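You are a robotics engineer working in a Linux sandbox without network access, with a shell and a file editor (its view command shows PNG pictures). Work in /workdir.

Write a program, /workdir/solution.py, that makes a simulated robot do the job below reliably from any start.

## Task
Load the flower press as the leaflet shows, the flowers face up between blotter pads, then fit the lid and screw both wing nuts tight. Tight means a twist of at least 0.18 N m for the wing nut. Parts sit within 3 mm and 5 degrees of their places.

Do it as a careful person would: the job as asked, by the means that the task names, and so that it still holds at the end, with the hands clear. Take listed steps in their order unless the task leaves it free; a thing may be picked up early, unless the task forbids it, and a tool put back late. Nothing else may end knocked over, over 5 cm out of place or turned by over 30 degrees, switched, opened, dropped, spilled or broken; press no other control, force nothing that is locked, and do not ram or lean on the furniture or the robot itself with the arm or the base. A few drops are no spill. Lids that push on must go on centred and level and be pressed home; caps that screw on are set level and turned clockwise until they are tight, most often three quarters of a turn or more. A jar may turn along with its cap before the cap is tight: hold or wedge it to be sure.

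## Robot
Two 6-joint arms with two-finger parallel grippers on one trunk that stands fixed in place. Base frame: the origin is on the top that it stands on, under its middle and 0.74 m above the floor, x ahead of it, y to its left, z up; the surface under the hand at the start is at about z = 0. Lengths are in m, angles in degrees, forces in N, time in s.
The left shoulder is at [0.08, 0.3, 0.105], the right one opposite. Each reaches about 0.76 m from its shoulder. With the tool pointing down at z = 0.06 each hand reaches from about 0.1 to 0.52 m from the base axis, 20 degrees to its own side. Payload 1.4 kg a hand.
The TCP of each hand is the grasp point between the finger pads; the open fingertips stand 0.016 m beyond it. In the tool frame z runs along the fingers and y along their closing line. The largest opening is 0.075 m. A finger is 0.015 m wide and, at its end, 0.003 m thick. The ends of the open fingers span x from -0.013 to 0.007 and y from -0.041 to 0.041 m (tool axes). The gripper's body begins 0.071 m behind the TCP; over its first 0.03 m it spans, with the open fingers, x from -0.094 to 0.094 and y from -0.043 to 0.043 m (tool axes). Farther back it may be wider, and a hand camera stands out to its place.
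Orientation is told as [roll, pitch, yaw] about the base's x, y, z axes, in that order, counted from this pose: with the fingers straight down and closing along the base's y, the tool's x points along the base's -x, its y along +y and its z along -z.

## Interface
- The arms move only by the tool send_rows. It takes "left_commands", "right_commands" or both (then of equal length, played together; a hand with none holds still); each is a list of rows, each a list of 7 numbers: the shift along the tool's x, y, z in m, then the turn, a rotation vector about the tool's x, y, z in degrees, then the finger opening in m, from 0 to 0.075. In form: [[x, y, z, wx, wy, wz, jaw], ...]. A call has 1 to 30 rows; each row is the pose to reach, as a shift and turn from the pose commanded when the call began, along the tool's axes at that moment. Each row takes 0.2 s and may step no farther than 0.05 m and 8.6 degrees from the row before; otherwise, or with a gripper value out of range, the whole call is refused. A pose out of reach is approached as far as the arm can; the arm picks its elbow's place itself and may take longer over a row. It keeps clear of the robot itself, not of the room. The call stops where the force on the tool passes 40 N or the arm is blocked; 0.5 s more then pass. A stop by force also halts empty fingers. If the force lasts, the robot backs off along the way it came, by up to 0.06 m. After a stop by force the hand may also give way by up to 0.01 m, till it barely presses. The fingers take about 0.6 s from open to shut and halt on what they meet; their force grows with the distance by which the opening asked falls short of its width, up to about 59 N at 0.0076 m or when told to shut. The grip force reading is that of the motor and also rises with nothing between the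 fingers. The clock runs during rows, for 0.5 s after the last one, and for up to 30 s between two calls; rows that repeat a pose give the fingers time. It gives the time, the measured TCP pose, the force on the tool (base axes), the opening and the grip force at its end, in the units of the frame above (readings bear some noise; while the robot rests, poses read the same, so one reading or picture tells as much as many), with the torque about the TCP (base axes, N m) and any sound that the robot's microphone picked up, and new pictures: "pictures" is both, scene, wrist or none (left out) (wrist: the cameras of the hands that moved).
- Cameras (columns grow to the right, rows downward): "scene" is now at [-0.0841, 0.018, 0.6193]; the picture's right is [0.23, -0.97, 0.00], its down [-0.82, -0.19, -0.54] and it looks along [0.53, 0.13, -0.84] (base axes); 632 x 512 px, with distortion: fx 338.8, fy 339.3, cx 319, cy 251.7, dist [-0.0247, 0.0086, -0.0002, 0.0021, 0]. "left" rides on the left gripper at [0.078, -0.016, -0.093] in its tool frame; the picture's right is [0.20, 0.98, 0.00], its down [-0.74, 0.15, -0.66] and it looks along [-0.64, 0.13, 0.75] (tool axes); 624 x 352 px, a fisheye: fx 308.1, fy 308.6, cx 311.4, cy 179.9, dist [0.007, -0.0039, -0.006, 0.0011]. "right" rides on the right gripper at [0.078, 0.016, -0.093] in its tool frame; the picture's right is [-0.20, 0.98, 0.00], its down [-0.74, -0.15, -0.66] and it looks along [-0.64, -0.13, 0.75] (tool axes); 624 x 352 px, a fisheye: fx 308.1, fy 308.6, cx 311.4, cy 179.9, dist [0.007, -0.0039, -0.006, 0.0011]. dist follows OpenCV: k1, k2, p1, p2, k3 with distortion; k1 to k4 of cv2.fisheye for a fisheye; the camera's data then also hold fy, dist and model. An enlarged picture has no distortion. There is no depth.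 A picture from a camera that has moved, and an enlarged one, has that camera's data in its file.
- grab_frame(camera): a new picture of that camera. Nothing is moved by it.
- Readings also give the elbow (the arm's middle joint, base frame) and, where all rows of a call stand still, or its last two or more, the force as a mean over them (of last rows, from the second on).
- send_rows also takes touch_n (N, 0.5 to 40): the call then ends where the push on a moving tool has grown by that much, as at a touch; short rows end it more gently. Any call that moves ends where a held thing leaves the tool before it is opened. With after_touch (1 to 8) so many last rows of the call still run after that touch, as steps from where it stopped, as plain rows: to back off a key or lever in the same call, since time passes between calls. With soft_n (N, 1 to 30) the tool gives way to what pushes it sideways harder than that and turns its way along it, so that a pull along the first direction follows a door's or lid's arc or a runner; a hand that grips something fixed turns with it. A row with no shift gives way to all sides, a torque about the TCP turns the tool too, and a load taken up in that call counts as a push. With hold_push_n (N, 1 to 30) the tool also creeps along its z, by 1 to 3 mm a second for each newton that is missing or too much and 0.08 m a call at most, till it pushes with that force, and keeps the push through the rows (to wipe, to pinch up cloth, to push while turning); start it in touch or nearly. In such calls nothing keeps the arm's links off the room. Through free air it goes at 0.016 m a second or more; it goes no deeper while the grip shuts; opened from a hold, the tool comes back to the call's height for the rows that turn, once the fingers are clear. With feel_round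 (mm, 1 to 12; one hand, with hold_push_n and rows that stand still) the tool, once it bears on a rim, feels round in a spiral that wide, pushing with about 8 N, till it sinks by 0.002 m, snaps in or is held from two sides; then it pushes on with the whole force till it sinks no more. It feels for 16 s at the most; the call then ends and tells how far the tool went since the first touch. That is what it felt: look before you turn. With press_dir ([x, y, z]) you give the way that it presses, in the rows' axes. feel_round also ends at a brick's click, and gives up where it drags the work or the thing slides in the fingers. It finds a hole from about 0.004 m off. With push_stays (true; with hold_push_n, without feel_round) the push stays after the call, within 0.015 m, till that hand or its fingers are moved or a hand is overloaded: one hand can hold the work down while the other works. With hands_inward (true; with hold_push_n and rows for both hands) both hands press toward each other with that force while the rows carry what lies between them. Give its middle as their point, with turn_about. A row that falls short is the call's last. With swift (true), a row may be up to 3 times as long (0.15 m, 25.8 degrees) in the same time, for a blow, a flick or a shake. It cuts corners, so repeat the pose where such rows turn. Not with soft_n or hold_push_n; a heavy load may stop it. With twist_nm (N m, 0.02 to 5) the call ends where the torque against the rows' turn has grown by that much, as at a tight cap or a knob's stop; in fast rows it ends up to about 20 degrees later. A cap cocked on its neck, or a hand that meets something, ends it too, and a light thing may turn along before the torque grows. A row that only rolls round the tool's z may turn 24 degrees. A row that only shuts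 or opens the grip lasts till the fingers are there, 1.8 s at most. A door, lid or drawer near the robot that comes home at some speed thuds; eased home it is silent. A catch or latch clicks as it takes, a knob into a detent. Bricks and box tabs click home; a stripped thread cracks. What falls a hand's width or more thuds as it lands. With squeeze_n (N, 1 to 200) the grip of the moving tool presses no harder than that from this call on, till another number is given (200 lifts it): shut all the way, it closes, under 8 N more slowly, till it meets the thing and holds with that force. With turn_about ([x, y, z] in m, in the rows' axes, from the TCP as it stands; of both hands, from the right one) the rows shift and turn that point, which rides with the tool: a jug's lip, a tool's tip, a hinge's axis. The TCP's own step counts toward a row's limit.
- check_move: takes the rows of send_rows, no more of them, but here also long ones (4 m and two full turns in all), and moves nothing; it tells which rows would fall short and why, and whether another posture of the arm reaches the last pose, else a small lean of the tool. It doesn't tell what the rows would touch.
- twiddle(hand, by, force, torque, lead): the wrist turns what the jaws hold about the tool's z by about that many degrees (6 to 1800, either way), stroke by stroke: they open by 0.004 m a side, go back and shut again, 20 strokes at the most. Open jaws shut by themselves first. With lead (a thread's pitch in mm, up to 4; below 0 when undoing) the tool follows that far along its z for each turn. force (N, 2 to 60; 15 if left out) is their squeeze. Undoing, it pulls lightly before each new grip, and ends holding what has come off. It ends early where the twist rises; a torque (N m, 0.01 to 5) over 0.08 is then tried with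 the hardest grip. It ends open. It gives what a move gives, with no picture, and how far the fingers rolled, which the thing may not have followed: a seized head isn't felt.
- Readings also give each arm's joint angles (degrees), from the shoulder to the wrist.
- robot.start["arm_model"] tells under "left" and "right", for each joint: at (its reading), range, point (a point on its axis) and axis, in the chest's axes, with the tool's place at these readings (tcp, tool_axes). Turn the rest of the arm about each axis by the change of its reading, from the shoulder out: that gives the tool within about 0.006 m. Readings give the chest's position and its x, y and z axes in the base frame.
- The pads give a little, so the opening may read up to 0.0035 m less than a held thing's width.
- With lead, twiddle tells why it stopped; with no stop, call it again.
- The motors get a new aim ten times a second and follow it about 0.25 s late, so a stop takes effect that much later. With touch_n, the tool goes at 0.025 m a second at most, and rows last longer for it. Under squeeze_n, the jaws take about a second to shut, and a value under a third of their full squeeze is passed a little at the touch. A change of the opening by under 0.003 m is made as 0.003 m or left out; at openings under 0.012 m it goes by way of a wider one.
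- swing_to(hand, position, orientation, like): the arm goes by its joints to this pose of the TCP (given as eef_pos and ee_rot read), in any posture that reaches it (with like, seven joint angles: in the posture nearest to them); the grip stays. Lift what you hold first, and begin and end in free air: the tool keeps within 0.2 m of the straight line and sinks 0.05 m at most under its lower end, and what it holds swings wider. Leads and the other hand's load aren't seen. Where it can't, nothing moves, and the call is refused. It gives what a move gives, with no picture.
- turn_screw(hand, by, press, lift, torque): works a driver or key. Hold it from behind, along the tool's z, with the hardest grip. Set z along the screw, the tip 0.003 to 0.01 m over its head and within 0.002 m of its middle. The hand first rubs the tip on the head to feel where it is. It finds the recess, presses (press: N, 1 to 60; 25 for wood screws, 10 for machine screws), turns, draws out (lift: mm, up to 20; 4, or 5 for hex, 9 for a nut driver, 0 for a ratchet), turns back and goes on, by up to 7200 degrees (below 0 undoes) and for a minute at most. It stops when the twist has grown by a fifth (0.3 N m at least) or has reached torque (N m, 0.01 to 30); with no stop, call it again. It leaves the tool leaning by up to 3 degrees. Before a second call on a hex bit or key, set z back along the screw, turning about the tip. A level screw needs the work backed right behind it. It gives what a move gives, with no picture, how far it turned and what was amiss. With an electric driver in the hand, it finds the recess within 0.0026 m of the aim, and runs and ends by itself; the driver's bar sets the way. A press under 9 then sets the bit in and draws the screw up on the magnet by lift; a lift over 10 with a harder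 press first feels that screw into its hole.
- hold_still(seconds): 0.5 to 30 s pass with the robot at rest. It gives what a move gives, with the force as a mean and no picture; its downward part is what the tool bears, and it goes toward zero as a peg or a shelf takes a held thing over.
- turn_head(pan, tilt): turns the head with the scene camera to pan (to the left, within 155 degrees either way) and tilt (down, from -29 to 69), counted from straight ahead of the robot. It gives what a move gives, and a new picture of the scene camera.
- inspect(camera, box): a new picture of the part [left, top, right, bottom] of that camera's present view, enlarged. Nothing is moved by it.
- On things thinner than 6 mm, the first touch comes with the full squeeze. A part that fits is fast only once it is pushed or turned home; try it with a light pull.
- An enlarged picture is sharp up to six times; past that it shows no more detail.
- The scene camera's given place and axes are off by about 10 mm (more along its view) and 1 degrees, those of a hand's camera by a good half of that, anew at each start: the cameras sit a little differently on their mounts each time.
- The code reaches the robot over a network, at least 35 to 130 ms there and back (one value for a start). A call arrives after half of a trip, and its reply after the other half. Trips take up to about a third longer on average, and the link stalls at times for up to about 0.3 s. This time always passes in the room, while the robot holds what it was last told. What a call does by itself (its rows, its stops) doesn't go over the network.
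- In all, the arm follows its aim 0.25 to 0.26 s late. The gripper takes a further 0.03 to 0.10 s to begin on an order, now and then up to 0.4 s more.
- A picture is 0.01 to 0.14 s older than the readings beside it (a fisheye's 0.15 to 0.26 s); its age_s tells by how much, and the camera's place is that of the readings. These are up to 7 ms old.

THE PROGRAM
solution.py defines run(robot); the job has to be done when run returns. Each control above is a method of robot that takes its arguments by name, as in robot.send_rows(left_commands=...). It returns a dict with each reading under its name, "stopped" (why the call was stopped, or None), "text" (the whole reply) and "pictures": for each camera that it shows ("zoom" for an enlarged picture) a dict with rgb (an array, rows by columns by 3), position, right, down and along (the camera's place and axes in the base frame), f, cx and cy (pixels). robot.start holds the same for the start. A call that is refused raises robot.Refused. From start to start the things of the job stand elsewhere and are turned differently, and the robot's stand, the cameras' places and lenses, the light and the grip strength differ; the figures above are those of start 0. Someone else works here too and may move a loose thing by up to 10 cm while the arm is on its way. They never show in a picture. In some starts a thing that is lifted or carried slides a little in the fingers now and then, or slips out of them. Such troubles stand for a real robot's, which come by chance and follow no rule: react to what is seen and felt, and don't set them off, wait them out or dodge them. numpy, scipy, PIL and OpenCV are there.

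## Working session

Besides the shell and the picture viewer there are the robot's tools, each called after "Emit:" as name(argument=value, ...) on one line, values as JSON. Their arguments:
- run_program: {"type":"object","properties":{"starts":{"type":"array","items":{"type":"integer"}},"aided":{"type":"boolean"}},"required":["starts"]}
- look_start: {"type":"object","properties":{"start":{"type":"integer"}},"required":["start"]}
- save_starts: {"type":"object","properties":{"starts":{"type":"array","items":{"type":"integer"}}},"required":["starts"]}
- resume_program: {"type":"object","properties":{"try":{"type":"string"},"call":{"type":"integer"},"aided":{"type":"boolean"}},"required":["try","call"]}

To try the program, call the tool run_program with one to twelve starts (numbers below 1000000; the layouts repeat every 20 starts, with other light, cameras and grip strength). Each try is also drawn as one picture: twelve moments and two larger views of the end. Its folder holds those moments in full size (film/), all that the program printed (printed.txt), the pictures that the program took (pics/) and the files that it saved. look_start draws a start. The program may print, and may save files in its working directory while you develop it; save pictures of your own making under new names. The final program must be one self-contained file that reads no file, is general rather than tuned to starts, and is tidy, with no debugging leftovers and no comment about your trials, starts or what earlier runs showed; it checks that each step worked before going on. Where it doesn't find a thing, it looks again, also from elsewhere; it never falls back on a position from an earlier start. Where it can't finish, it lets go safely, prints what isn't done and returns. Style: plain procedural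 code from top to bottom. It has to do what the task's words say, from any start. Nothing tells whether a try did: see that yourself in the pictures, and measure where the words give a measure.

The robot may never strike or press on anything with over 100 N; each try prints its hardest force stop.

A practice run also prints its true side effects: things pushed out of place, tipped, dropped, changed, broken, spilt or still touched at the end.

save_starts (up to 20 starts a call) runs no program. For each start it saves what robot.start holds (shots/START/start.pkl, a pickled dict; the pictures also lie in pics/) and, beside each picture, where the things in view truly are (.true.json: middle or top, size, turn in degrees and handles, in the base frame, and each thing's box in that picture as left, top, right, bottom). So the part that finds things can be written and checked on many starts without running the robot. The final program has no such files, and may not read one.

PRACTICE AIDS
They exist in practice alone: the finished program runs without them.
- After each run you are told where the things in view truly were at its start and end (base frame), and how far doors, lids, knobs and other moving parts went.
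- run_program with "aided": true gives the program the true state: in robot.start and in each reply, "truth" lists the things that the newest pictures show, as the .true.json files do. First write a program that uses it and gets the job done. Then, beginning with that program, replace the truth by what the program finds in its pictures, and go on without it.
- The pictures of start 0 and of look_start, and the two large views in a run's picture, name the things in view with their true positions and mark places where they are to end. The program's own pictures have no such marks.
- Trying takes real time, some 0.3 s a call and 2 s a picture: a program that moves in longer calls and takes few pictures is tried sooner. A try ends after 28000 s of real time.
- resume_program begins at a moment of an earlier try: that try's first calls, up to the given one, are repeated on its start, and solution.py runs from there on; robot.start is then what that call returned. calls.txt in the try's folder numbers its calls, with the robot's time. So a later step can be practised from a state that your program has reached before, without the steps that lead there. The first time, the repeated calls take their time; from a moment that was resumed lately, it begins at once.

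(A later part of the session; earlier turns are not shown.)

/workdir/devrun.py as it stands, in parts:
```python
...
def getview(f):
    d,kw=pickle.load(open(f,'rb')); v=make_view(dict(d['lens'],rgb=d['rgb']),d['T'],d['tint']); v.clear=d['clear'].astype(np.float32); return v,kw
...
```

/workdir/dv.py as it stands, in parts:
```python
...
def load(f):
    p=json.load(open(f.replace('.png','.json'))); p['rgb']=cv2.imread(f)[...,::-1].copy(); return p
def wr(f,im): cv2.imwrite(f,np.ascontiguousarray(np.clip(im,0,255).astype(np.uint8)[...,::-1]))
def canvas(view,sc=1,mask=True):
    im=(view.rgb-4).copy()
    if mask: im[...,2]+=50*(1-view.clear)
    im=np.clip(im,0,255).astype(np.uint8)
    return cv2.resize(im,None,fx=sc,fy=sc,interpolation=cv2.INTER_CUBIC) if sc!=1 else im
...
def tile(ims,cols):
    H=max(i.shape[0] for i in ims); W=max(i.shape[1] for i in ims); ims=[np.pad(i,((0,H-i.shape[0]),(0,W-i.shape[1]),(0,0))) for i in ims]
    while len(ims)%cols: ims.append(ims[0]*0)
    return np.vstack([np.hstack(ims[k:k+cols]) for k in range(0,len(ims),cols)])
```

```bash
cd /workdir && cat src/60_slabs.py src/70_flowers.py src/90_run.py; cat tmp/sol_full.py
```

```text
# ---------------------------------------------------------------- the press, its pads and its lid

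NEAR = (0.004, 0.004, 0.001, 0.3 * DEG, 0.3 * DEG, 2 * DEG)
ON_TOP = (0.003, 0.003, 0.003, 2 * DEG, 2 * DEG, 2 * DEG)
HELD = (0.006, 0.006, 0.004, 6 * DEG, 6 * DEG, 4 * DEG)


def set_press(T):
    """Notes the base's pose, with its x the way the left hand faces when it works there."""
    way = azimuth(job.left, T[:2, 3]) - 20 * DEG
    job.press = level(*T[:2, 3], RESTING_TOP["base"], way + wrap(heading(T) - way, np.pi))


def stack_top():
    return RESTING_TOP["base"] + job.stack


def find_press():
    """Looks for a press that has been moved, by the slab on its top."""
    for look in lookouts():
        loose = [T for poses in job.slabs.values() for T in poses]
        for fit in find_slabs(look, job.top_kind, 2, loose, stack_top()):
            if abs(fit.T[2, 3] - stack_top()) < 0.01:
                set_press(fit.T)
                park(job.right)
                return
    raise Trouble("the press was not found")


def look_at_press():
    """Finds the base anew with the left hand's camera, and gives the view."""
    arm = job.left
    for _ in attempts(3, "the press could not be made out"):
        goal = hand_over(apply(job.press, (-0.075, 0, 0)), TRAVEL_Z - TIP, heading(job.press))
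        travel(arm, leaned(arm, goal, 30 * DEG) if reach(arm, goal) is None else goal, exact=True, jaw=OPEN)
        view = hand_view(arm, apply(job.press, box_corners(0.115, 0.05, -0.015, 0.075)))
        keep("press", view, T=job.press, stack=job.stack)
        rim = Bag(**vars(view))
        if job.stack:
            hide(rim, apply(job.press, box_corners(0.1, 0.028, 0, job.stack + FLOWER_H)), 4)
        fit = fit_slab(rim, "base", job.press, NEAR, bolts_from=job.stack)
        dbg("press %.2f" % fit.share, fit.count, mm(gap(fit.T, job.press)))
        if fit.share > 0.6 and fit.count > 30:
            set_press(fit.T)
            return view
        find_press()


def next_slab(kind):
    """The pose of the loose pad or lid that is to go on next."""
    if not job.slabs[kind]:
        for look in lookouts():
            job.slabs[kind] = [fit.T for fit in find_slabs(look, kind, 4 if kind == "pad" else 1, [job.press])]
            if job.slabs[kind]:
                break
        else:
            raise Trouble("the %s was not found" % kind)
        park(job.right)
    job.slabs[kind].sort(key=lambda T: (failures_at(T[:3, 3]), apart(T[:3, 3], job.left.points[0])))
    return job.slabs[kind].pop(0)


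def slab_grip(arm, kind, T):
    """The pose in which a hand takes a resting slab across its middle."""
    floor = BOARD_TOP if T[2, 3] - SLAB[kind][2] > 0.004 else 0.0
    depth = min(0.0075 if kind == "pad" else 0.0095, T[2, 3] - floor - 0.0015)
    turned = T @ level(0, 0, 0, 0 if T[:3, 0] @ job.press[:3, 0] > 0 else np.pi)
    for yaw in (0, np.pi):
        grip = turned @ hand_over((0, 0), -depth, yaw)
        if all(reach(arm, raised(grip, dz), 4 * DEG) is not None for dz in (0, 0.04)):
            return grip
    raise Trouble("the %s lies out of reach" % kind)


def flattened(T):
    """The pose made level if it is nearly so."""
    return level(*T[:3, 3], heading(T)) if tilt(T) < 2 * DEG else T


def take_slab(kind, T):
    """Picks up a pad or the lid, and gives its pose in the hand."""
    arm = job.left
    travel(arm, raised(slab_grip(arm, kind, flattened(T)), 0.035), exact=True, jaw=OPEN)
    view = hand_view(arm, apply(T, box_corners(0.11, 0.04, -0.005, 0.005)))
    fit = fit_slab(view, kind, T, LOOSE, WIDE_SEARCH)
    keep("take_" + kind, view, T0=T, T=fit.T)
    dbg("take", kind, "%.2f" % fit.share, fit.count, mm(gap(fit.T, T)))
    if fit.share < 0.7:
        raise Mishap("the %s is no longer where it was" % kind)
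    grip = slab_grip(arm, kind, flattened(fit.T))
    settle(arm, raised(grip, 0.016), 0.001, span=0.04)
    if lower(arm, grip) > 0.003:
        raise Mishap("a finger landed on something")
    dbg("at grip", mm(gap(grip, tool(arm))))
    width = set_jaw(arm, 0.0, squeeze_n=20)
    dbg("width", width, arm.reply["left_grasp_force"])
    if abs(width - 2 * SLAB[kind][1] + 0.001) > 0.004:
        raise Mishap("the %s was not gripped" % kind)
    return inverse(tool(arm)) @ fit.T


def slab_in_hand(kind, hold):
    """Looks how the held slab sits in the hand now."""
    arm = job.left
    T = tool(arm) @ hold
    view = hand_view(arm, apply(T, box_corners(0.11, 0.035, -0.01, 0.01)))
    fit = fit_slab(view, kind, T, HELD, WIDE_SEARCH)
    keep("held_" + kind, view, T0=T, T=fit.T)
    dbg("held", kind, "%.2f" % fit.share, fit.count, mm(gap(fit.T, T)))
    if fit.share < 0.6:
        raise Mishap("the %s has slid in the hand" % kind)
    return inverse(tool(arm)) @ fit.T


def over_press(kind, hold, underside):
    """The tool's pose that holds the slab level and true to the bolts, with its underside at a height."""
    T = level(*job.press[:2, 3], underside + SLAB[kind][2], heading(job.press))
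    return T @ level(0, 0, 0, 0 if hold[0, 0] < 0 else np.pi) @ inverse(hold)


def fit_over_bolts(kind, hold):
    """Carries the held slab to the press, threads it on both bolts and sets it down."""
    arm = job.left
    via = arm.points[0][:2] + (0.25, 0.02)
    here = tool(arm)
    way = [raised(here, 0.02), highest(arm, here, TRAVEL_Z + 0.004)]
    hover = over_press(kind, hold, BOLT_TOP + 0.014)
    if abs(wrap(facing(here) - facing(hover))) > 45 * DEG:
        way += [pose(T[:3, :3], np.r_[via, TRAVEL_Z + 0.004]) for T in (here, hover)]
    if not move(arm, way + [hover], step=0.025, exact=True):
        raise Mishap("the %s slipped out" % kind)
    for attempt in attempts(6, "the %s would not go over the bolts" % kind):
        hold = slab_in_hand(kind, hold)
        aside = np.r_[0.0012 * (attempt > 1) * np.array([np.cos(attempt * np.pi / 2), np.sin(attempt * np.pi / 2)]), np.zeros(4)]
        ok = settle(arm, nudged(over_press(kind, hold, BOLT_TOP + 0.003), aside), 0.0005, hold[:3, 3], BOLT_X)
        dbg("settled", ok, mm(gap(over_press(kind, hold, BOLT_TOP + 0.003) @ hold, tool(arm) @ hold)))
        lower(arm, nudged(over_press(kind, hold, BOLT_TOP - 0.009), aside))
        dbg("first", mm(gap(over_press(kind, hold, BOLT_TOP - 0.009) @ hold, tool(arm) @ hold)))
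        hold = slab_in_hand(kind, hold)
        if apply(tool(arm) @ hold, [(x, 0, -SLAB[kind][2]) for x in (-BOLT_X, BOLT_X)])[:, 2].max() < BOLT_TOP - 0.004:
            break
        dbg("MISSED")
        keep("scene_miss", scene_view(apply(job.press, box_corners(0.125, 0.06, -0.02, 0.08))), T=tool(arm) @ hold, press=job.press)
        lower(arm, raised(tool(arm), 0.015))
        move(arm, [over_press(kind, hold, BOLT_TOP + 0.014)], exact=True)
    goal = over_press(kind, hold, stack_top() + (0.002 if job.stack == 0 else 0.0005 + FLOWER_H * bool(job.layer)))
    lower(arm, goal)
    dbg("down", mm(gap(goal @ hold, tool(arm) @ hold)))
    set_jaw(arm, 0.068)
    lower(arm, pose(goal[:3, :3], np.r_[goal[:2, 3], TRAVEL_Z]))


def slab_is_on(kind):
    """Looks whether a new slab lies true on the stack, and notes it if so."""
    below = job.stack
    job.stack += SLAB[kind][2] + FLOWER_H * bool(job.layer)
    view = look_at_press()
    fit = fit_slab(view, kind, raised(job.press, job.stack), ON_TOP, holes=False)
    off = gap(fit.T, raised(job.press, job.stack))
    dbg("on top", kind, "%.2f" % fit.share, fit.count, mm(off))
    if fit.share < 0.7 or np.abs(off[:2]).max() > 0.003 or abs(off[2]) > 0.004 or tilt(fit.T) > 3 * DEG:
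        job.stack = below
        return False
    job.top_kind, job.layer = kind, []
    return True


def add_slab(kind):
    for _ in attempts(6, "the %s could not be fitted" % kind):
        look_at_press()
        T = next_slab(kind)
        try:
            fit_over_bolts(kind, take_slab(kind, T))
        except Mishap as mishap:
            dbg("MISHAP", mishap)
            job.failures.append(T[:3, 3])
            job.slabs[kind] = []
            back_off(job.left)
        if slab_is_on(kind):
            return
        raise Trouble("dev stop")


# ---------------------------------------------------------------- flowers

LYING = (0.006, 0.006, 0.005, 20 * DEG, 20 * DEG, 1e-3)
LEVEL = (0.004, 0.004, 0.0002, 0.5 * DEG, 0.5 * DEG, 1e-3)
PINCHED = (0.004, 0.004, 0.001, 8 * DEG, 8 * DEG, 1e-3)
FLOWER_MIDDLE = np.array([0, 0, FLOWER_H / 2])
FLOWER_JAW = 0.052
FLOWER_SQUEEZE = 3
LEANS = np.arange(0, 31, 5) * DEG


def see_flower(arm, colour, T, spread):
    """Fits a flower near this pose in a close picture from a hand; None if there is none."""
    view = hand_view(arm, box_corners(0.04, 0.04, -0.008, 0.015) + T[:3, 3])
    near = spots(view, colour, T[:3, 3], (0.02, 0.02), T[2, 3] + 0.005, 0.017, 0.35)
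    if not near:
        keep("noflower", view, T=T, colour=colour)
        return None
    fit = fit_flower(view, colour, pose(T[:3, :3], np.r_[near[0].p[:2], T[2, 3]]), spread)
    keep("flower", view, T0=T, T=fit.T, colour=colour)
    dbg("see", colour, "%.2f %.2f %.3f" % (fit.cover, fit.snug, fit.heart), mm(gap(fit.T, T)), mm(fit.T[:3, 3]), "tilt %.0f" % (tilt(fit.T) / DEG))
    fit.view = view
    return fit if fit.cover > 0.85 and fit.snug > 0.45 else None


def flower_grip(arm, flower, T, leans=LEANS):
    """The pose in which a hand takes a flower; a tilted one is taken across its slope."""
    tilted, middle, now = tilt(T) > 8 * DEG, apply(T, FLOWER_MIDDLE), facing(tool(arm))
    tip_z = max(BOARD_TOP + 0.0005, middle[2] - 0.003) if tilted else T[2, 3] + 0.0015
    close, failures = apart(tool(arm)[:3, 3], middle) < 0.04, failures_at(middle)

    def dislike(yaw):
        slope = abs(T[:3, 2] @ (-np.sin(yaw), np.cos(yaw), 0)) * tilted
        return 12 * slope + 0.4 * close * abs(wrap(yaw - now)) + 0.2 * min(failures, 1) * np.cos(2 * yaw + 2 * failures)

    return easiest_grip(arm, middle, tip_z, FLOWER_JAW, leans, flower, dislike)


def take_flower(arm, flower):
    """Picks a loose flower up with a light grip; gives its pose in the hand."""
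    T = pose(p=flower.p - FLOWER_MIDDLE)
    grip = flower_grip(arm, flower, T)
    for _ in range(3):
        if grip is None:
            raise Mishap("the flower lies out of reach")
        travel(arm, raised(grip, 0.035), TRAVEL_Z if apart(tool(arm)[:3, 3], flower.p) > 0.04 else 0, exact=True, jaw=FLOWER_JAW)
        fit = see_flower(arm, flower.kind, T, LYING)
        if fit is None:
            raise Mishap("the flower is no longer where it was")
        T = fit.T
        if tilt(T) < 8 * DEG:
            z = min((0, BOARD_TOP, RESTING_TOP["pad"], stack_top()), key=lambda z: abs(z - T[2, 3]))
            T = fit_flower(fit.view, flower.kind, pose(p=np.r_[T[:2, 3], z]), LEVEL).T
        flower.p, grip = apply(T, FLOWER_MIDDLE), flower_grip(arm, flower, T)
        if grip is not None and np.linalg.norm(gap(grip, tool(arm))[3:]) < 12 * DEG:
            break
    settle(arm, raised(grip, 0.013), 0.0012)
    if lower(arm, grip) > 0.004:
        raise Mishap("a finger landed on something")
    dbg("at grip", mm(gap(grip, tool(arm))))
    width = set_jaw(arm, 0.0, squeeze_n=FLOWER_SQUEEZE)
    dbg("width", width, arm.reply[arm.name + "_grasp_force"])
    if not 0.027 < width < 0.042:
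        raise Mishap("the flower was not gripped")
    job.things = [thing for thing in job.things if thing is not flower]
    hold = inverse(tool(arm)) @ T
    hold[1, 3] -= apply(hold, FLOWER_MIDDLE)[1]
    return hold


def set_flower_down(arm, colour, hold, place, R):
    """Carries the held flower to a place, with the hand's axes R, and lets it go there."""
    def goal():
        lowest = min((apply(hold, np.vstack([ring(0.016, 0), ring(0.016, FLOWER_H)])) @ R.T)[:, 2].min(),
                     (box_corners(0.005, 0.025, 0, TIP) @ R.T)[:, 2].min() - 0.0005)
        return pose(R, np.r_[place[:2] - (R @ apply(hold, FLOWER_MIDDLE))[:2], place[2] + 0.0005 - lowest])

    if not carry(arm, raised(goal(), 0.016), exact=True, step=0.025):
        raise Mishap("the flower slipped out")
    fit = see_flower(arm, colour, tool(arm) @ hold, PINCHED)
    if fit is None or arm.width < 0.02:
        raise Mishap("the flower slipped out")
    hold = inverse(tool(arm)) @ fit.T
    if place[2] > BOARD_TOP:
        settle(arm, raised(goal(), 0.006), 0.0008)
    lower(arm, goal())
    dbg("set down", mm(gap(goal(), tool(arm))))
    set_jaw(arm, FLOWER_JAW)
    lower(arm, raised(goal(), 0.03))


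def pass_flower(arm, colour, hold):
    """Lays the held flower flat on the board where the left hand can take it straight."""
    place, now = free_place(), facing(tool(arm))
    lean = np.arcsin(tool(arm)[:3, 2] @ (np.cos(now), np.sin(now), 0))
    grip = easiest_grip(arm, place, BOARD_TOP + 0.0015, FLOWER_JAW, [lean])
    if grip is None:
        raise Mishap("there is no way to put the flower down")
    dbg("pass to", place, "lean %.0f" % (lean / DEG))
    set_flower_down(arm, colour, hold, place, grip[:3, :3])
    job.things.append(Bag(kind=colour, p=place + FLOWER_MIDDLE))


def fetch_flower(flower, place):
    """Brings a flower to its place on the pad, or first to where the left hand can take it straight."""
    left, right = job.arms
    straight_ = flower_grip(left, flower, pose(p=flower.p - FLOWER_MIDDLE), [0]) is not None
    arm = left if straight_ else sorted(job.arms, key=lambda a: apart(flower.p, a.points[0]))[failures_at(flower.p) // 2 % 2]
    park(right if arm is left else left)
    dbg("flower", flower.kind, flower.p, arm.name, len(job.things))
    try:
        hold = take_flower(arm, flower)
        if arm is left and tilt(hold) < 6 * DEG and tilt(tool(arm)) < 3 * DEG:
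            set_flower_down(arm, flower.kind, hold, place, hand_axes(heading(job.press)))
            return True
        pass_flower(arm, flower.kind, hold)
    except Mishap as mishap:
        dbg("MISHAP", mishap)
        job.failures.append(flower.p)
        job.things = [thing for thing in job.things if thing is not flower]
        back_off(arm)
        park(arm)
        return True
    park(right)
    return False


def look_at_layer(colour):
    """Looks at the top pad; gives the places that are still empty and the flowers that lie amiss."""
    view, top = look_at_press(), raised(job.press, job.stack)
    near = [spot.p for spot in spots(view, colour, top[:3, 3], (0.12, 0.12), top[2, 3] + 0.005, 0.017, 0.5)
            if np.all(np.abs(apply(inverse(top), spot.p)[:2]) < SLAB["pad"][:2])]
    bare = Bag(**vars(view))
    for p in near:
        hide(bare, flower_parts()[0] * 1.1 + p - FLOWER_MIDDLE)
    pad = fit_slab(bare, "pad", top, ON_TOP, holes=False)
    dbg("pad %.2f" % pad.share, pad.count, mm(gap(pad.T, top)))
    if pad.share > 0.6:
        top = nudged(top, gap(pad.T, top) * (0.5, 0.5, 1, 0, 0, 0.5))
    places = [apply(top, (k * SPOT_PITCH, 0, 0)) for k in (-1, 0, 1)]
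    job.layer, strays = [], []
    for p in near:
        fit = fit_flower(view, colour, pose(p=np.r_[p[:2], top[2, 3]]), (0.004, 0.004, 0.0003, 10 * DEG, 10 * DEG, 1e-3))
        flower = Bag(kind=colour, p=apply(fit.T, FLOWER_MIDDLE))
        off = min(apart(flower.p, place) for place in places)
        dbg("  laid %.2f %.2f %.3f" % (fit.cover, fit.snug, fit.heart), mm(apply(inverse(top), flower.p)), "tilt %.0f" % (tilt(fit.T) / DEG))
        (job.layer if off < 0.0018 and tilt(fit.T) < 10 * DEG else strays).append(flower)
    return [place for place in places if all(apart(flower.p, place) > 0.01 for flower in job.layer)], strays


def add_flowers(colour):
    changed = True
    for _ in attempts(24, "the %s flowers could not all be laid" % colour):
        if changed:
            empty, strays = look_at_layer(colour)
        if not empty:
            return
        if strays and changed:
            job.things += strays
            changed = fetch_flower(strays[0], min(empty, key=lambda place: apart(place, strays[0].p)))
        else:
            changed = fetch_flower(find_thing(colour), empty[0])


# ---------------------------------------------------------------- the job

def take_stock():
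    """Notes where the kit lies, once the arms are calibrated."""
    job.stack, job.top_kind, job.layer, job.things, job.nuts_on, job.failures = 0.0, "base", [], [], [], []
    job.slabs = {kind: [mark.T for mark in job.marks if mark.kind == kind] for kind in ("pad", "lid")}
    job.back = max(mark.T[0, 3] for mark in job.marks) + 0.047
    set_press(next(mark.T for mark in job.marks if mark.kind == "base"))
    survey(scene_view)
    map_board()
import sys; sys.path.insert(0,'/workdir')
from devrun import *
def main(R):
    set_up(R); first_survey(); calibrate()
    dbg('misfit',job.misfit.round(1)); checkpoint('cal')
    take_stock(); dbg('things',[(t.kind,tuple(t.p[:2].round(3).tolist())) for t in job.things])
    for n,colour in enumerate(LAYERS):
        add_slab('pad'); checkpoint('pad%d'%n)
        add_flowers(colour); checkpoint('layer%d'%n)
    add_slab('pad'); checkpoint('pad3')
    add_slab('lid'); checkpoint('lid')
def run(robot): guarded(robot,main)
```

```bash
cd /workdir && cat devrun.py dv.py show.py; ls runs; ls tmp | head -80
```

```text
"""dev wrapper: records calls, allows checkpoints."""
import sys; sys.path.insert(0,'/workdir')
from dv import *
import os, traceback
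class Rec:
    def __init__(s,robot):
        s.r=robot; s.start=robot.start; s.Refused=robot.Refused; s.n=0; s.log=[]; s.last=robot.start; s.truth=robot.start.get('truth')
    def __getattr__(s,name):
        f=getattr(s.r,name)
        def g(**kw):
            r=f(**kw); s.n+=1; s.last=r
            if r.get('truth'): s.truth=r['truth']
            s.log.append((s.n,name,kw,{k:v for k,v in r.items() if k not in('pictures','text')}))
            odd=[k for k in r if not any(k.startswith(p) for p in('left_','right_','chest','head','time','text','stopped','pictures','truth')) and 'joints allow' not in k and 'stops so far' not in k]
            if r.get('stopped') or (odd and name!='inspect' and name!='grab_frame'): dbg('!! call',s.n,name,r.get('stopped'),[(k,r[k]) for k in odd])
            return r
        return g
F=[None]; T0=time.time()
def dbg(*a):
    if F[0] is None: F[0]=open('dbg.txt','a')
    print('[%d %ds]'%(getattr(getattr(job,'robot',None),'n',0),time.time()-T0),*a,file=F[0],flush=True)
core.dbg=dbg
def state(): return {k:v for k,v in vars(job).items() if k!='robot'}
def checkpoint(name):
    pickle.dump((job.robot.n,state()),open('ck_%s.pkl'%name,'wb')); dbg('CHECKPOINT',name)
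def restore(robot,path):
    n,st=pickle.load(open(path,'rb')); vars(job).update(st); job.robot=robot; robot.n=n
    for a in job.arms: a.in_step=getattr(a,'in_step',True)
NV=[0]
def keep(tag,view,**kw):
    os.makedirs('views',exist_ok=True); NV[0]+=1
    d={k:v for k,v in vars(view).items() if k in('lens','T')}; d['rgb']=(view.rgb-4).astype(np.uint8); d['clear']=view.clear>0.5
    d['tint']=(float(np.log(view.rgb[0,0,0]/view.rgb[0,0,1])-view.red[0,0]),float(np.log(view.rgb[0,0,1]/view.rgb[0,0,2])-view.yellow[0,0]))
    pickle.dump((d,kw),open('views/%04d_%03d_%s.pkl'%(job.robot.n,NV[0],tag),'wb'))
def getview(f):
    d,kw=pickle.load(open(f,'rb')); v=make_view(dict(d['lens'],rgb=d['rgb']),d['T'],d['tint']); v.clear=d['clear'].astype(np.float32); return v,kw
def guarded(robot,fn):
    R=Rec(robot)
    try: fn(R)
    except Exception: dbg(traceback.format_exc()); print(traceback.format_exc()[-300:])
    pickle.dump(R.log,open('log.pkl','wb')); dbg('end cpu',time.process_time())
def spy(name,fn):
    f=getattr(core,name)
    def g(*a,**k):
        r=f(*a,**k); fn(r,*a,**k); return r
    setattr(core,name,g)
core.keep=keep
def mm(g): return (np.asarray(g)*np.r_[[1000]*3,[1/DEG]*3][:len(g)]).round(2)
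core.mm=mm
import sys; sys.path.insert(0,'/workdir')
import core
from core import *
import json, pickle, glob, time, copy
np.set_printoptions(suppress=True,linewidth=170,precision=4)
def load(f):
    p=json.load(open(f.replace('.png','.json'))); p['rgb']=cv2.imread(f)[...,::-1].copy(); return p
def wr(f,im): cv2.imwrite(f,np.ascontiguousarray(np.clip(im,0,255).astype(np.uint8)[...,::-1]))
def canvas(view,sc=1,mask=True):
    im=(view.rgb-4).copy()
    if mask: im[...,2]+=50*(1-view.clear)
    im=np.clip(im,0,255).astype(np.uint8)
    return cv2.resize(im,None,fx=sc,fy=sc,interpolation=cv2.INTER_CUBIC) if sc!=1 else im
def dots(im,view,pts,col=(0,255,0),sc=1,r=0):
    for a in project(view,np.asarray(pts).reshape(-1,3)): cv2.circle(im,tuple(int(v) for v in np.round((a+.5)*sc-.5)),r,col,-1)
def drawslab(im,view,kind,T,col=(0,255,0),sc=1,**o):
    dots(im,view,outline_points(view,placed(T,slab_edges(kind,apply(inverse(T),view.T[:3,3]),**o)))[0],col,sc,1 if sc>1 else 0)
def tile(ims,cols):
    H=max(i.shape[0] for i in ims); W=max(i.shape[1] for i in ims); ims=[np.pad(i,((0,H-i.shape[0]),(0,W-i.shape[1]),(0,0))) for i in ims]
    while len(ims)%cols: ims.append(ims[0]*0)
    return np.vstack([np.hstack(ims[k:k+cols]) for k in range(0,len(ims),cols)])
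import sys; from devrun import *
log=pickle.load(open(sys.argv[1]+'/log.pkl','rb')); a,b=int(sys.argv[2]),int(sys.argv[3]); arm=sys.argv[4] if len(sys.argv)>4 else 'left'
for n,name,kw,r in log:
    if a<=n<=b and arm+'_eef_pos' in r and name not in('inspect','grab_frame'):
        rows=kw.get(arm+'_commands')
        print(n,name[:5],len(rows) if rows else '','t%.1f'%r['time'],(np.array(r[arm+'_eef_pos'])*1000).round(1),r[arm+'_ee_rot'],'F',r[arm+'_contact_force'],'M',r[arm+'_wrist_torque'],'w',r[arm+'_width'],'q',np.array(r[arm+'_joint angles'])[JOINTS],r['stopped'] or '')
002_start0
003_start0
004_start0
004_start1
004_start3
005_start0
006_start0
007_start0
008_start0
009_start0
010_start0
011_start0
012_start0
013_start0
013_start11
013_start4
013_start6
014_start0
a.png
a1.py
a2.py
a3.py
a4.py
a5.py
a6.py
a7.py
a8.py
a9.py
an1.py
an2.py
an3.py
an4.py
an5.py
b.png
cal0.pkl
cams0.pkl
ck_cal0.pkl
ck_cal1.pkl
ck_cal2.pkl
conv.py
conv2.py
conv3.py
fits.pkl
m0.png
m12.png
m18.png
m6.png
o.png
sol_full.py
sol_pad.py
sweep.pkl
t_col.py
t_survey.py
vf.py
vf2.py
vf3.py
vh.py
```

View /workdir/start0/pics/000_scene.png

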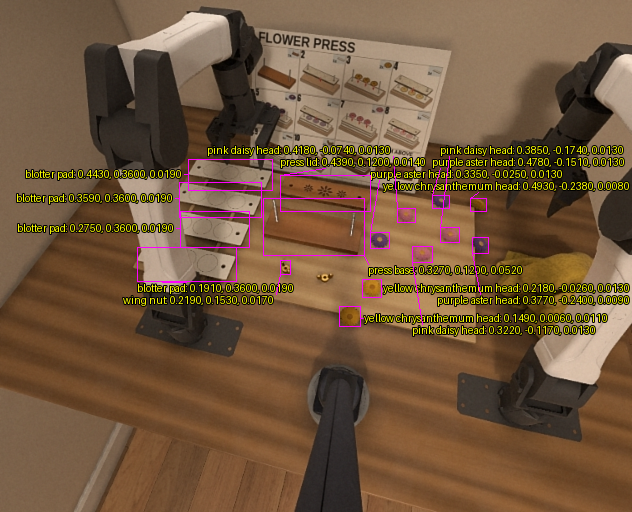

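```bash
cd /workdir && cat tmp/vf3.py; ls runs/013_start4; python3 -c "
import json
d=json.load(open('start0/pics/000_scene.true.json')) if __import__('os').path.exists('start0/pics/000_scene.true.json') else None
print(d)
" | cut -c1-300; ls shots/0 shots/0/pics; python3 -c "
import json,glob
f=glob.glob('/workdir/shots/0/**/*scene*.true.json',recursive=True)[0]
d=json.load(open(f))
for t in (d if isinstance(d,list) else d.get('things',d)): print(t)
" | cut -c1-330
```

```text
from devrun import *
import sys
ims=[]
for s,n in ((0,76),(0,90),(0,121),(0,257),(4,70),(4,108),(6,84),(6,355),(6,405),(11,73),(6,667),(6,694)):
    f=glob.glob('runs/013_start%d/views/%04d_*flower.pkl'%(s,n))[0]
    v,kw=getview(f); c=project(v,kw['T0'][:3,3]+(0,0,.004)).astype(int); sl=np.s_[max(0,c[1]-155):c[1]+155,max(0,c[0]-155):c[0]+155] if 'T0' in kw else None
    im=np.clip((canvas(v)/255.)**.6*280,0,255).astype(np.uint8)
    m=(likeness(v,kw['colour'])>.5).astype(np.uint8); im[cv2.morphologyEx(m,cv2.MORPH_GRADIENT,np.ones((2,2)))>0]=(0,255,0)
    dots(im,v,apply(kw['T'],flower_parts()[0]),(255,0,0),1,1); dots(im,v,apply(kw['T0'],[(0,0,HEART_Z)]),(0,0,255),1,2)
    ims.append(im[sl])
wr('tmp/a.png',tile(ims,4))
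calls.txt
ck_cal.pkl
ck_layer0.pkl
ck_layer1.pkl
ck_pad0.pkl
ck_pad1.pkl
dbg.txt
film
film.png
log.pkl
pics
printed.txt
solution.py
views
None
shots/0:
pics
start.pkl

shots/0/pics:
000_left.json
000_left.png
000_left.true.json
000_right.json
000_right.png
000_right.true.json
000_scene.json
000_scene.png
000_scene.true.json
{'name': 'press base', 'centre': [0.327, 0.12, 0.052], 'size': [0.21, 0.08, 0.088], 'yaw': -90.0, 'tilt': 0, 'foot_top_z': [0.008, 0.096], 'box': [263, 198, 364, 255]}
{'name': 'blotter pad', 'centre': [0.191, 0.36, 0.019], 'size': [0.2, 0.056, 0.006], 'yaw': -90.0, 'tilt': 0, 'foot_top_z': [0.016, 0.022], 'box': [137, 247, 236, 281]}
{'name': 'yellow chrysanthemum head', 'centre': [0.218, -0.026, 0.013], 'size': [0.038, 0.038, 0.009], 'yaw': 138.0, 'tilt': 0, 'foot_top_z': [0.008, 0.017], 'box': [362, 279, 381, 297]}
{'name': 'yellow chrysanthemum head', 'centre': [0.493, -0.238, 0.008], 'size': [0.038, 0.038, 0.009], 'yaw': -89.0, 'tilt': 17, 'foot_top_z': [-0.004, 0.02], 'box': [470, 198, 486, 211]}
{'name': 'yellow chrysanthemum head', 'centre': [0.149, 0.006, 0.011], 'size': [0.038, 0.038, 0.009], 'yaw': -134.0, 'tilt': 28, 'foot_top_z': [-0.005, 0.028], 'box': [339, 306, 360, 326]}
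{'name': 'blotter pad', 'centre': [0.275, 0.36, 0.019], 'size': [0.2, 0.056, 0.006], 'yaw': -90.0, 'tilt': 0, 'foot_top_z': [0.016, 0.022], 'box': [180, 211, 249, 247]}
{'name': 'purple aster head', 'centre': [0.377, -0.24, 0.009], 'size': [0.038, 0.038, 0.009], 'yaw': 158.0, 'tilt': 20, 'foot_top_z': [-0.004, 0.022], 'box': [472, 237, 488, 253]}
{'name': 'purple aster head', 'centre': [0.335, -0.025, 0.013], 'size': [0.038, 0.038, 0.009], 'yaw': -74.0, 'tilt': 0, 'foot_top_z': [0.008, 0.017], 'box': [370, 232, 389, 248]}
{'name': 'purple aster head', 'centre': [0.478, -0.151, 0.013], 'size': [0.038, 0.038, 0.009], 'yaw': -167.0, 'tilt': 0, 'foot_top_z': [0.008, 0.017], 'box': [432, 195, 449, 208]}
{'name': 'blotter pad', 'centre': [0.359, 0.36, 0.019], 'size': [0.2, 0.056, 0.006], 'yaw': -90.0, 'tilt': 0, 'foot_top_z': [0.016, 0.022], 'box': [179, 182, 261, 217]}
{'name': 'pink daisy head', 'centre': [0.385, -0.174, 0.013], 'size': [0.038, 0.038, 0.009], 'yaw': -83.0, 'tilt': 0, 'foot_top_z': [0.008, 0.017], 'box': [440, 227, 459, 242]}
{'name': 'pink daisy head', 'centre': [0.322, -0.117, 0.013], 'size': [0.038, 0.038, 0.009], 'yaw': 149.0, 'tilt': 0, 'foot_top_z': [0.008, 0.017], 'box': [412, 246, 432, 262]}
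{'name': 'pink daisy head', 'centre': [0.418, -0.074, 0.013], 'size': [0.038, 0.038, 0.009], 'yaw': 89.0, 'tilt': 0, 'foot_top_z': [0.008, 0.017], 'box': [397, 208, 415, 222]}
{'name': 'blotter pad', 'centre': [0.443, 0.36, 0.019], 'size': [0.2, 0.056, 0.006], 'yaw': -90.0, 'tilt': 0, 'foot_top_z': [0.016, 0.022], 'box': [188, 159, 272, 190]}
{'name': 'press lid', 'centre': [0.439, 0.12, 0.014], 'size': [0.21, 0.058, 0.012], 'yaw': -90.0, 'tilt': 0, 'foot_top_z': [0.008, 0.02], 'box': [280, 175, 370, 211]}
{'name': 'wing nut', 'centre': [0.219, 0.153, 0.017], 'size': [0.034, 0.015, 0.018], 'yaw': -133.0, 'tilt': 0, 'foot_top_z': [0.008, 0.026], 'box': [280, 260, 290, 274]}
```

```bash
cd /workdir && sed -i "s/%04d_\*flower.pkl/%04d_*_flower.pkl/; s/^    f=glob.glob(\(.*\))\[0\]/    f=glob.glob(\1)\n    if not f: continue\n    f=f[0]/" tmp/vf3.py && python3 tmp/vf3.py && for s in 0 4 6 11; do grep -c . runs/013_start$s/dbg.txt; done; sed -n 20,75p runs/013_start4/dbg.txt | cut -c1-170
```

```text
295
190
450
196
[64 602s] see yellow 0.97 0.96 0.122 [-0.45 -1.47 -0.1   0.29 -1.7   0.  ] [225.55  16.53   8.4 ] tilt 2
[67 605s] at grip [-0.14 -0.71  1.53 -0.38 -0.14 -0.14]
[68 607s] width 0.031 3.3
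[70 614s] see yellow 0.77 0.46 0.084 [ 0.74  4.03 -0.38  1.48 -1.41 -0.  ] [319.43 177.45  47.58] tilt 2
[70 614s] MISHAP the flower slipped out
[76 626s] press 0.97 103 [-0.28 -0.24  1.04 -0.01  0.07 -0.08]
[76 627s] pad 0.99 149 [-0.04 -0.81  1.3  -0.12  0.18  0.08]
[76 627s]   laid 0.90 0.72 0.087 [-52.06   1.37   4.44] tilt 4
[76 627s] flower yellow [0.3192 0.1774 0.0347] left 11
[78 629s] see yellow 0.81 0.73 0.106 [ 0.19 -1.92 -2.58 -1.86  0.02  0.  ] [319.44 175.44  27.66] tilt 2
[78 629s] MISHAP the flower is no longer where it was
[83 642s] press 0.97 103 [ 0.32  0.39  1.24 -0.03  0.07  0.09]
[83 642s] pad 0.99 148 [-0.05 -0.81  1.5  -0.16  0.18  0.07]
[83 642s]   laid 0.91 0.70 0.087 [-51.75   1.09   4.42] tilt 2
[83 642s] flower yellow [0.3192 0.1774 0.0349] left 11
[85 644s] see yellow 0.93 0.88 0.091 [ 0.28 -0.33 -1.62 -0.81 -2.43  0.  ] [319.49 177.12  28.81] tilt 3
[87 647s] at grip [ 1.13 -0.33  0.69 -0.21 -0.24 -0.1 ]
[88 649s] width 0.0335 1.3
[90 652s] see yellow 0.84 0.50 0.089 [ 1.13 -0.75 -0.17  1.42 -3.45  0.  ] [319.48 172.66  46.3 ] tilt 4
[90 652s] MISHAP the flower slipped out
[96 662s] press 0.97 103 [-0.25 -0.52  1.12 -0.    0.06 -0.1 ]
[96 662s] pad 0.99 147 [-0.15 -0.8   1.34 -0.13  0.15  0.08]
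[96 662s]   laid 0.91 0.78 0.090 [-48.02   0.78   4.44] tilt 4
[98 666s] flower yellow [ 0.212 -0.236  0.013] right 10
[100 679s] see yellow 0.97 0.94 0.113 [ 0.06 -2.01 -1.9  15.63 -3.55 -0.  ] [ 212.06 -238.01    6.6 ] tilt 16
[102 683s] see yellow 0.98 0.98 0.102 [ 1.59 -2.52 -0.24  1.55 -1.95 -0.  ] [ 213.65 -240.53    6.37] tilt 18
[105 686s] at grip [ 1.31  1.16  0.95  0.23 -0.22 -0.11]
[106 687s] width 0.0331 10.9
[106 687s] pass to [ 0.2091 -0.0029  0.008 ] lean -0
[108 693s] see yellow 0.90 0.37 0.073 [-2.66 -1.71 -0.88  2.71 10.79  0.  ] [207.77  -2.42  32.12] tilt 20
[108 693s] MISHAP the flower slipped out
[114 706s] press 0.97 103 [ 0.55  0.67  1.15 -0.    0.04  0.13]
[114 706s] pad 0.99 147 [-0.16 -0.79  1.4  -0.14  0.11  0.08]
[114 706s]   laid 0.90 0.76 0.090 [-48.15   0.88   4.44] tilt 4
[115 707s] flower yellow [0.21  0.002 0.013] left 10
[117 710s] see yellow 0.98 0.90 0.115 [ 0.49 -1.77 -1.51 -2.23 -2.62 -0.  ] [210.49   0.23   6.99] tilt 3
[120 714s] at grip [-0.1   0.73 -0.92  0.14 -0.02 -0.29]
[121 716s] width 0.0328 2.9
[123 722s] see yellow 0.94 0.64 0.087 [-0.18 -1.16 -0.31  0.85  5.63  0.  ] [319.6  123.78  47.63] tilt 6
[126 727s] set down [-0.71  0.28  0.66 -0.37 -0.19  0.06]
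[130 734s] press 0.97 103 [-0.61 -0.63  0.96 -0.01  0.11 -0.11]
[130 734s] pad 0.98 118 [-0.14 -0.82  1.09 -0.17  0.17  0.08]
[130 734s]   laid 0.94 0.82 0.096 [-0.41  0.86  4.44] tilt 4
[130 734s]   laid 0.90 0.69 0.091 [-48.04   0.69   4.44] tilt 3
[132 739s] flower yellow [ 0.474 -0.228  0.013] right 9
[134 751s] see yellow 0.99 0.96 0.104 [ 0.58 -2.27 -2.34 23.37  1.28 -0.  ] [ 474.58 -230.27    6.16] tilt 23
[137 754s] at grip [-0.03  0.24 -1.72  0.11  0.12 -0.03]
[138 756s] width 0.0302 4.2
[138 756s] pass to [ 0.2091 -0.0029  0.008 ] lean -0
[141 763s] see yellow 0.91 0.51 0.075 [-1.76 -1.61 -0.8   3.69  4.62  0.  ] [208.25  -2.22  29.78] tilt 25
[142 765s] set down [-0.48  0.07  0.12  0.01  0.07  0.08]
[146 782s] flower yellow [0.212 0.002 0.013] left 9
[149 795s] see yellow 0.97 0.96 0.100 [-0.88 -1.1  -1.34 -3.09  1.   -0.  ] [211.12   0.9    7.16] tilt 3
[152 798s] at grip [-1.32  1.1   0.51 -0.03  0.24  0.  ]
[153 800s] width 0.0317 3.9
[155 806s] see yellow 0.92 0.59 0.084 [ 0.79  0.61 -0.22  1.6  -2.07  0.  ] [320.1   77.63  46.6 ] tilt 3
```

View /workdir/tmp/a.png

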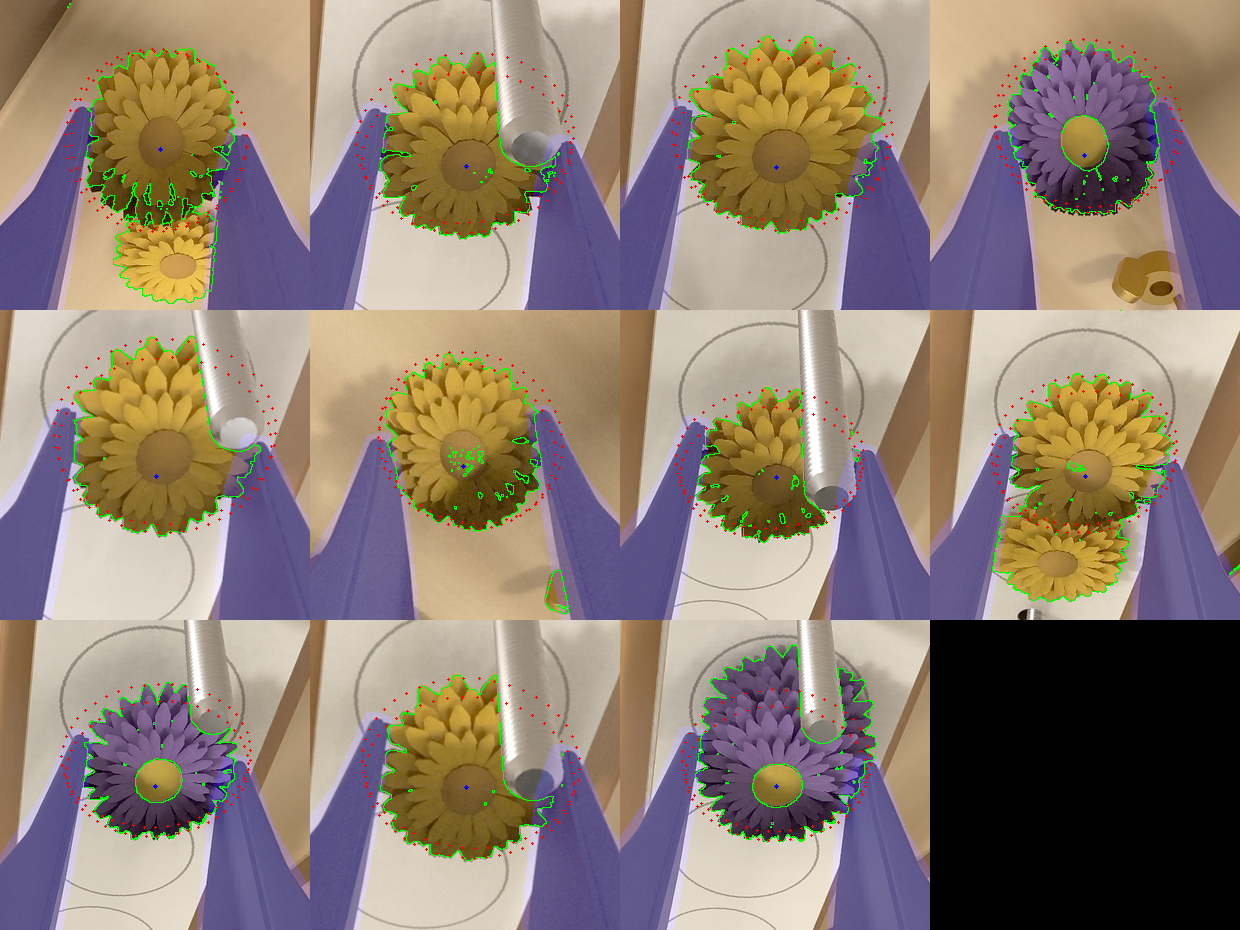

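```bash
cd /workdir && tail -22 runs/013_start4/dbg.txt | cut -c1-170; echo; grep -n "flower yellow\|MISHAP\|!!\|see " runs/013_start11/dbg.txt | sed -n 8,62p | cut -c1-160
```

```text
[310 1087s]   laid 0.94 0.84 0.092 [47.61  0.61  4.44] tilt 2
[310 1087s]   laid 0.93 0.85 0.104 [-49.4    0.43   4.46] tilt 4
[310 1087s] CHECKPOINT layer1
[312 1089s] press 1.00 90 [-0.21 -0.19  0.97 -0.01  0.1  -0.05]
[328 1102s] Traceback (most recent call last):
  File "/workdir/devrun.py", line 39, in guarded
    try: fn(R)
         ~~^^^
  File "solution.py", line 8, in main
    add_slab('pad'); checkpoint('pad%d'%n)
    ~~~~~~~~^^^^^^^
  File "/workdir/core.py", line 1402, in add_slab
    fit_over_bolts(kind, take_slab(kind, T))
                         ~~~~~~~~~^^^^^^^^^
  File "/workdir/core.py", line 1312, in take_slab
    travel(arm, raised(slab_grip(arm, kind, flattened(T)), 0.035), exact=True, jaw=OPEN)
                       ~~~~~~~~~^^^^^^^^^^^^^^^^^^^^^^^^^
  File "/workdir/core.py", line 1301, in slab_grip
    raise Trouble("the %s lies out of reach" % kind)
core.Trouble: the pad lies out of reach

[328 1102s] end cpu 41.337290557

34:[90 280s] see yellow 0.86 0.48 0.062 [ 0.11  2.2  -0.32  7.34  4.29  0.  ] [209.08   3.07  34.1 ] tilt 34
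36:[95 299s] flower yellow [0.21  0.004 0.013] left 10
37:[97 363s] MISHAP the flower is no longer where it was
41:[103 526s] flower yellow [ 0.294 -0.016  0.013] left 10
42:[105 581s] see yellow 0.98 0.90 0.116 [-0.09 -1.34 -0.04 -1.47  0.98 -0.  ] [293.91 -17.34   8.46] tilt 2
45:[111 680s] !! call 111 send_rows stopped in row 5 (left hand): the held thing left the tool; the commanded pose is now the measured one []
46:[111 680s] MISHAP the flower slipped out
50:[118 688s] flower yellow [0.3372 0.1704 0.0352] left 10
51:[120 690s] see yellow 0.92 0.84 0.089 [-0.63 -1.01 -0.45  0.29 -1.17  0.  ] [336.6  169.36  30.29] tilt 1
54:[125 698s] see yellow 0.77 0.52 0.083 [ 1.   -0.23 -0.05  0.4  -0.99  0.  ] [335.54 169.92  46.16] tilt 1
55:[125 698s] MISHAP the flower slipped out
59:[132 709s] flower yellow [ 0.27  -0.018  0.013] left 10
60:[134 712s] see yellow 0.00 0.00 0.000 [-47.21  42.18   0.77 -31.71 -34.04  -0.  ] [222.79  24.18   9.27] tilt 47
61:[134 712s] MISHAP the flower is no longer where it was
65:[141 728s] flower yellow [ 0.35  -0.208  0.013] right 10
66:[143 754s] see yellow 0.98 0.98 0.119 [-1.16 -0.69  0.69  0.27 -1.58  0.  ] [ 348.84 -208.69    9.19] tilt 2
70:[153 769s] see yellow 0.93 0.59 0.093 [ 0.12  0.29 -0.03 -2.76 -2.45 -0.  ] [224.86  23.05  25.13] tilt 3
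72:[158 786s] flower yellow [0.228 0.02  0.013] left 10
73:[160 793s] see yellow 0.98 0.94 0.118 [ 2.12 -0.39 -0.68  0.17 -0.82 -0.  ] [230.12  19.61   7.82] tilt 1
76:[166 805s] see yellow 0.91 0.52 0.083 [-0.34 -0.12 -0.46  1.89  3.16  0.  ] [336.33 120.29  48.33] tilt 4
82:[173 816s] flower yellow [0.3375 0.1223 0.0352] left 10
83:[175 819s] see yellow 0.98 0.92 0.114 [ 1.31  1.06 -1.43 -0.35 -0.34  0.  ] [338.82 123.33  29.28] tilt 0
86:[180 830s] see yellow 0.94 0.61 0.086 [ 0.77 -0.55 -0.25  1.62 -0.48  0.  ] [335.37 121.51  46.04] tilt 2
92:[189 843s] flower yellow [ 0.27  -0.018  0.013] left 9
93:[192 847s] see yellow 0.87 0.22 0.001 [ -8.06  -6.52  -2.07  15.37 -36.35  -0.  ] [261.94 -24.52   6.43] tilt 39
94:[192 847s] MISHAP the flower is no longer where it was
99:[201 862s] flower yellow [ 0.27  -0.018  0.013] left 9
100:[203 867s] see yellow 0.00 0.00 0.000 [-43.56 -40.94   0.02  31.3  -32.2   -0.  ] [226.44 -58.94   8.52] tilt 45
101:[203 867s] MISHAP the flower is no longer where it was
106:[211 880s] flower yellow [ 0.27  -0.018  0.013] left 9
107:[214 887s] see yellow 0.85 0.26 0.005 [ -6.79  -4.56  -3.55  -4.03 -57.56   0.  ] [263.21 -22.56   4.95] tilt 58
108:[214 887s] MISHAP the flower is no longer where it was
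113:[222 903s] flower yellow [ 0.27  -0.018  0.013] left 9
114:[225 908s] see yellow 0.00 0.00 0.000 [-37.26  48.07   0.5  -37.77 -25.84  -0.  ] [232.74  30.07   9.  ] tilt 46
115:[225 908s] MISHAP the flower is no longer where it was
120:[243 941s] flower yellow [ 0.334 -0.286  0.013] right 11
121:[245 963s] MISHAP the flower is no longer where it was
126:[262 1008s] flower yellow [ 0.364 -0.302  0.013] right 11
127:[264 1029s] see yellow 1.00 0.23 0.014 [ -6.73  -5.     8.26 -21.62 -19.35  -0.  ] [ 357.27 -307.     16.76] tilt 29
128:[264 1029s] MISHAP the flower is no longer where it was
133:[281 1060s] flower yellow [ 0.334 -0.286  0.013] right 11
134:[283 1078s] MISHAP the flower is no longer where it was
139:[300 1120s] flower yellow [ 0.366 -0.302  0.013] right 11
140:[302 1126s] see yellow 0.99 0.30 0.015 [-11.22  -4.66  10.75 -25.07 -11.76   0.  ] [ 354.78 -306.66   19.25] tilt 28
141:[302 1126s] MISHAP the flower is no longer where it was
146:[320 1156s] flower yellow [ 0.334 -0.286  0.013] left 11
147:[320 1158s] MISHAP the flower lies out of reach
152:[338 1190s] flower yellow [ 0.364 -0.302  0.013] left 11
153:[338 1192s] MISHAP the flower lies out of reach
158:[356 1223s] flower yellow [ 0.336 -0.286  0.013] left 11
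159:[356 1225s] MISHAP the flower lies out of reach
164:[374 1259s] flower yellow [ 0.366 -0.302  0.013] left 11
165:[374 1261s] MISHAP the flower lies out of reach
170:[391 1290s] flower yellow [ 0.334 -0.286  0.013] right 11
171:[393 1311s] MISHAP the flower is no longer where it was
```

```bash
cd /workdir && cat > tmp/v4.py <<'E'
from devrun import *
ims=[]
for pat in ('0097_*','0134_*','0192_*','0203_*','0245_*','0264_*'):
    f=glob.glob('runs/013_start11/views/'+pat)[0]
    v,kw=getview(f); im=canvas(v); ims.append(cv2.resize(im,None,fx=.66,fy=.66))
wr('tmp/a.png',tile(ims,3))
E
python3 tmp/v4.py; ls runs/013_start4/pics | tail -22 | tr '\n' ' '
```

```text
363_zoom.json 363_zoom.png 364_zoom.json 364_zoom.png 365_zoom.json 365_zoom.png 367_zoom.json 367_zoom.png 368_zoom.json 368_zoom.png 369_zoom.json 369_zoom.png 370_zoom.json 370_zoom.png 371_zoom.json 371_zoom.png 372_zoom.json 372_zoom.png 373_zoom.json 373_zoom.png 374_zoom.json 374_zoom.png 
```

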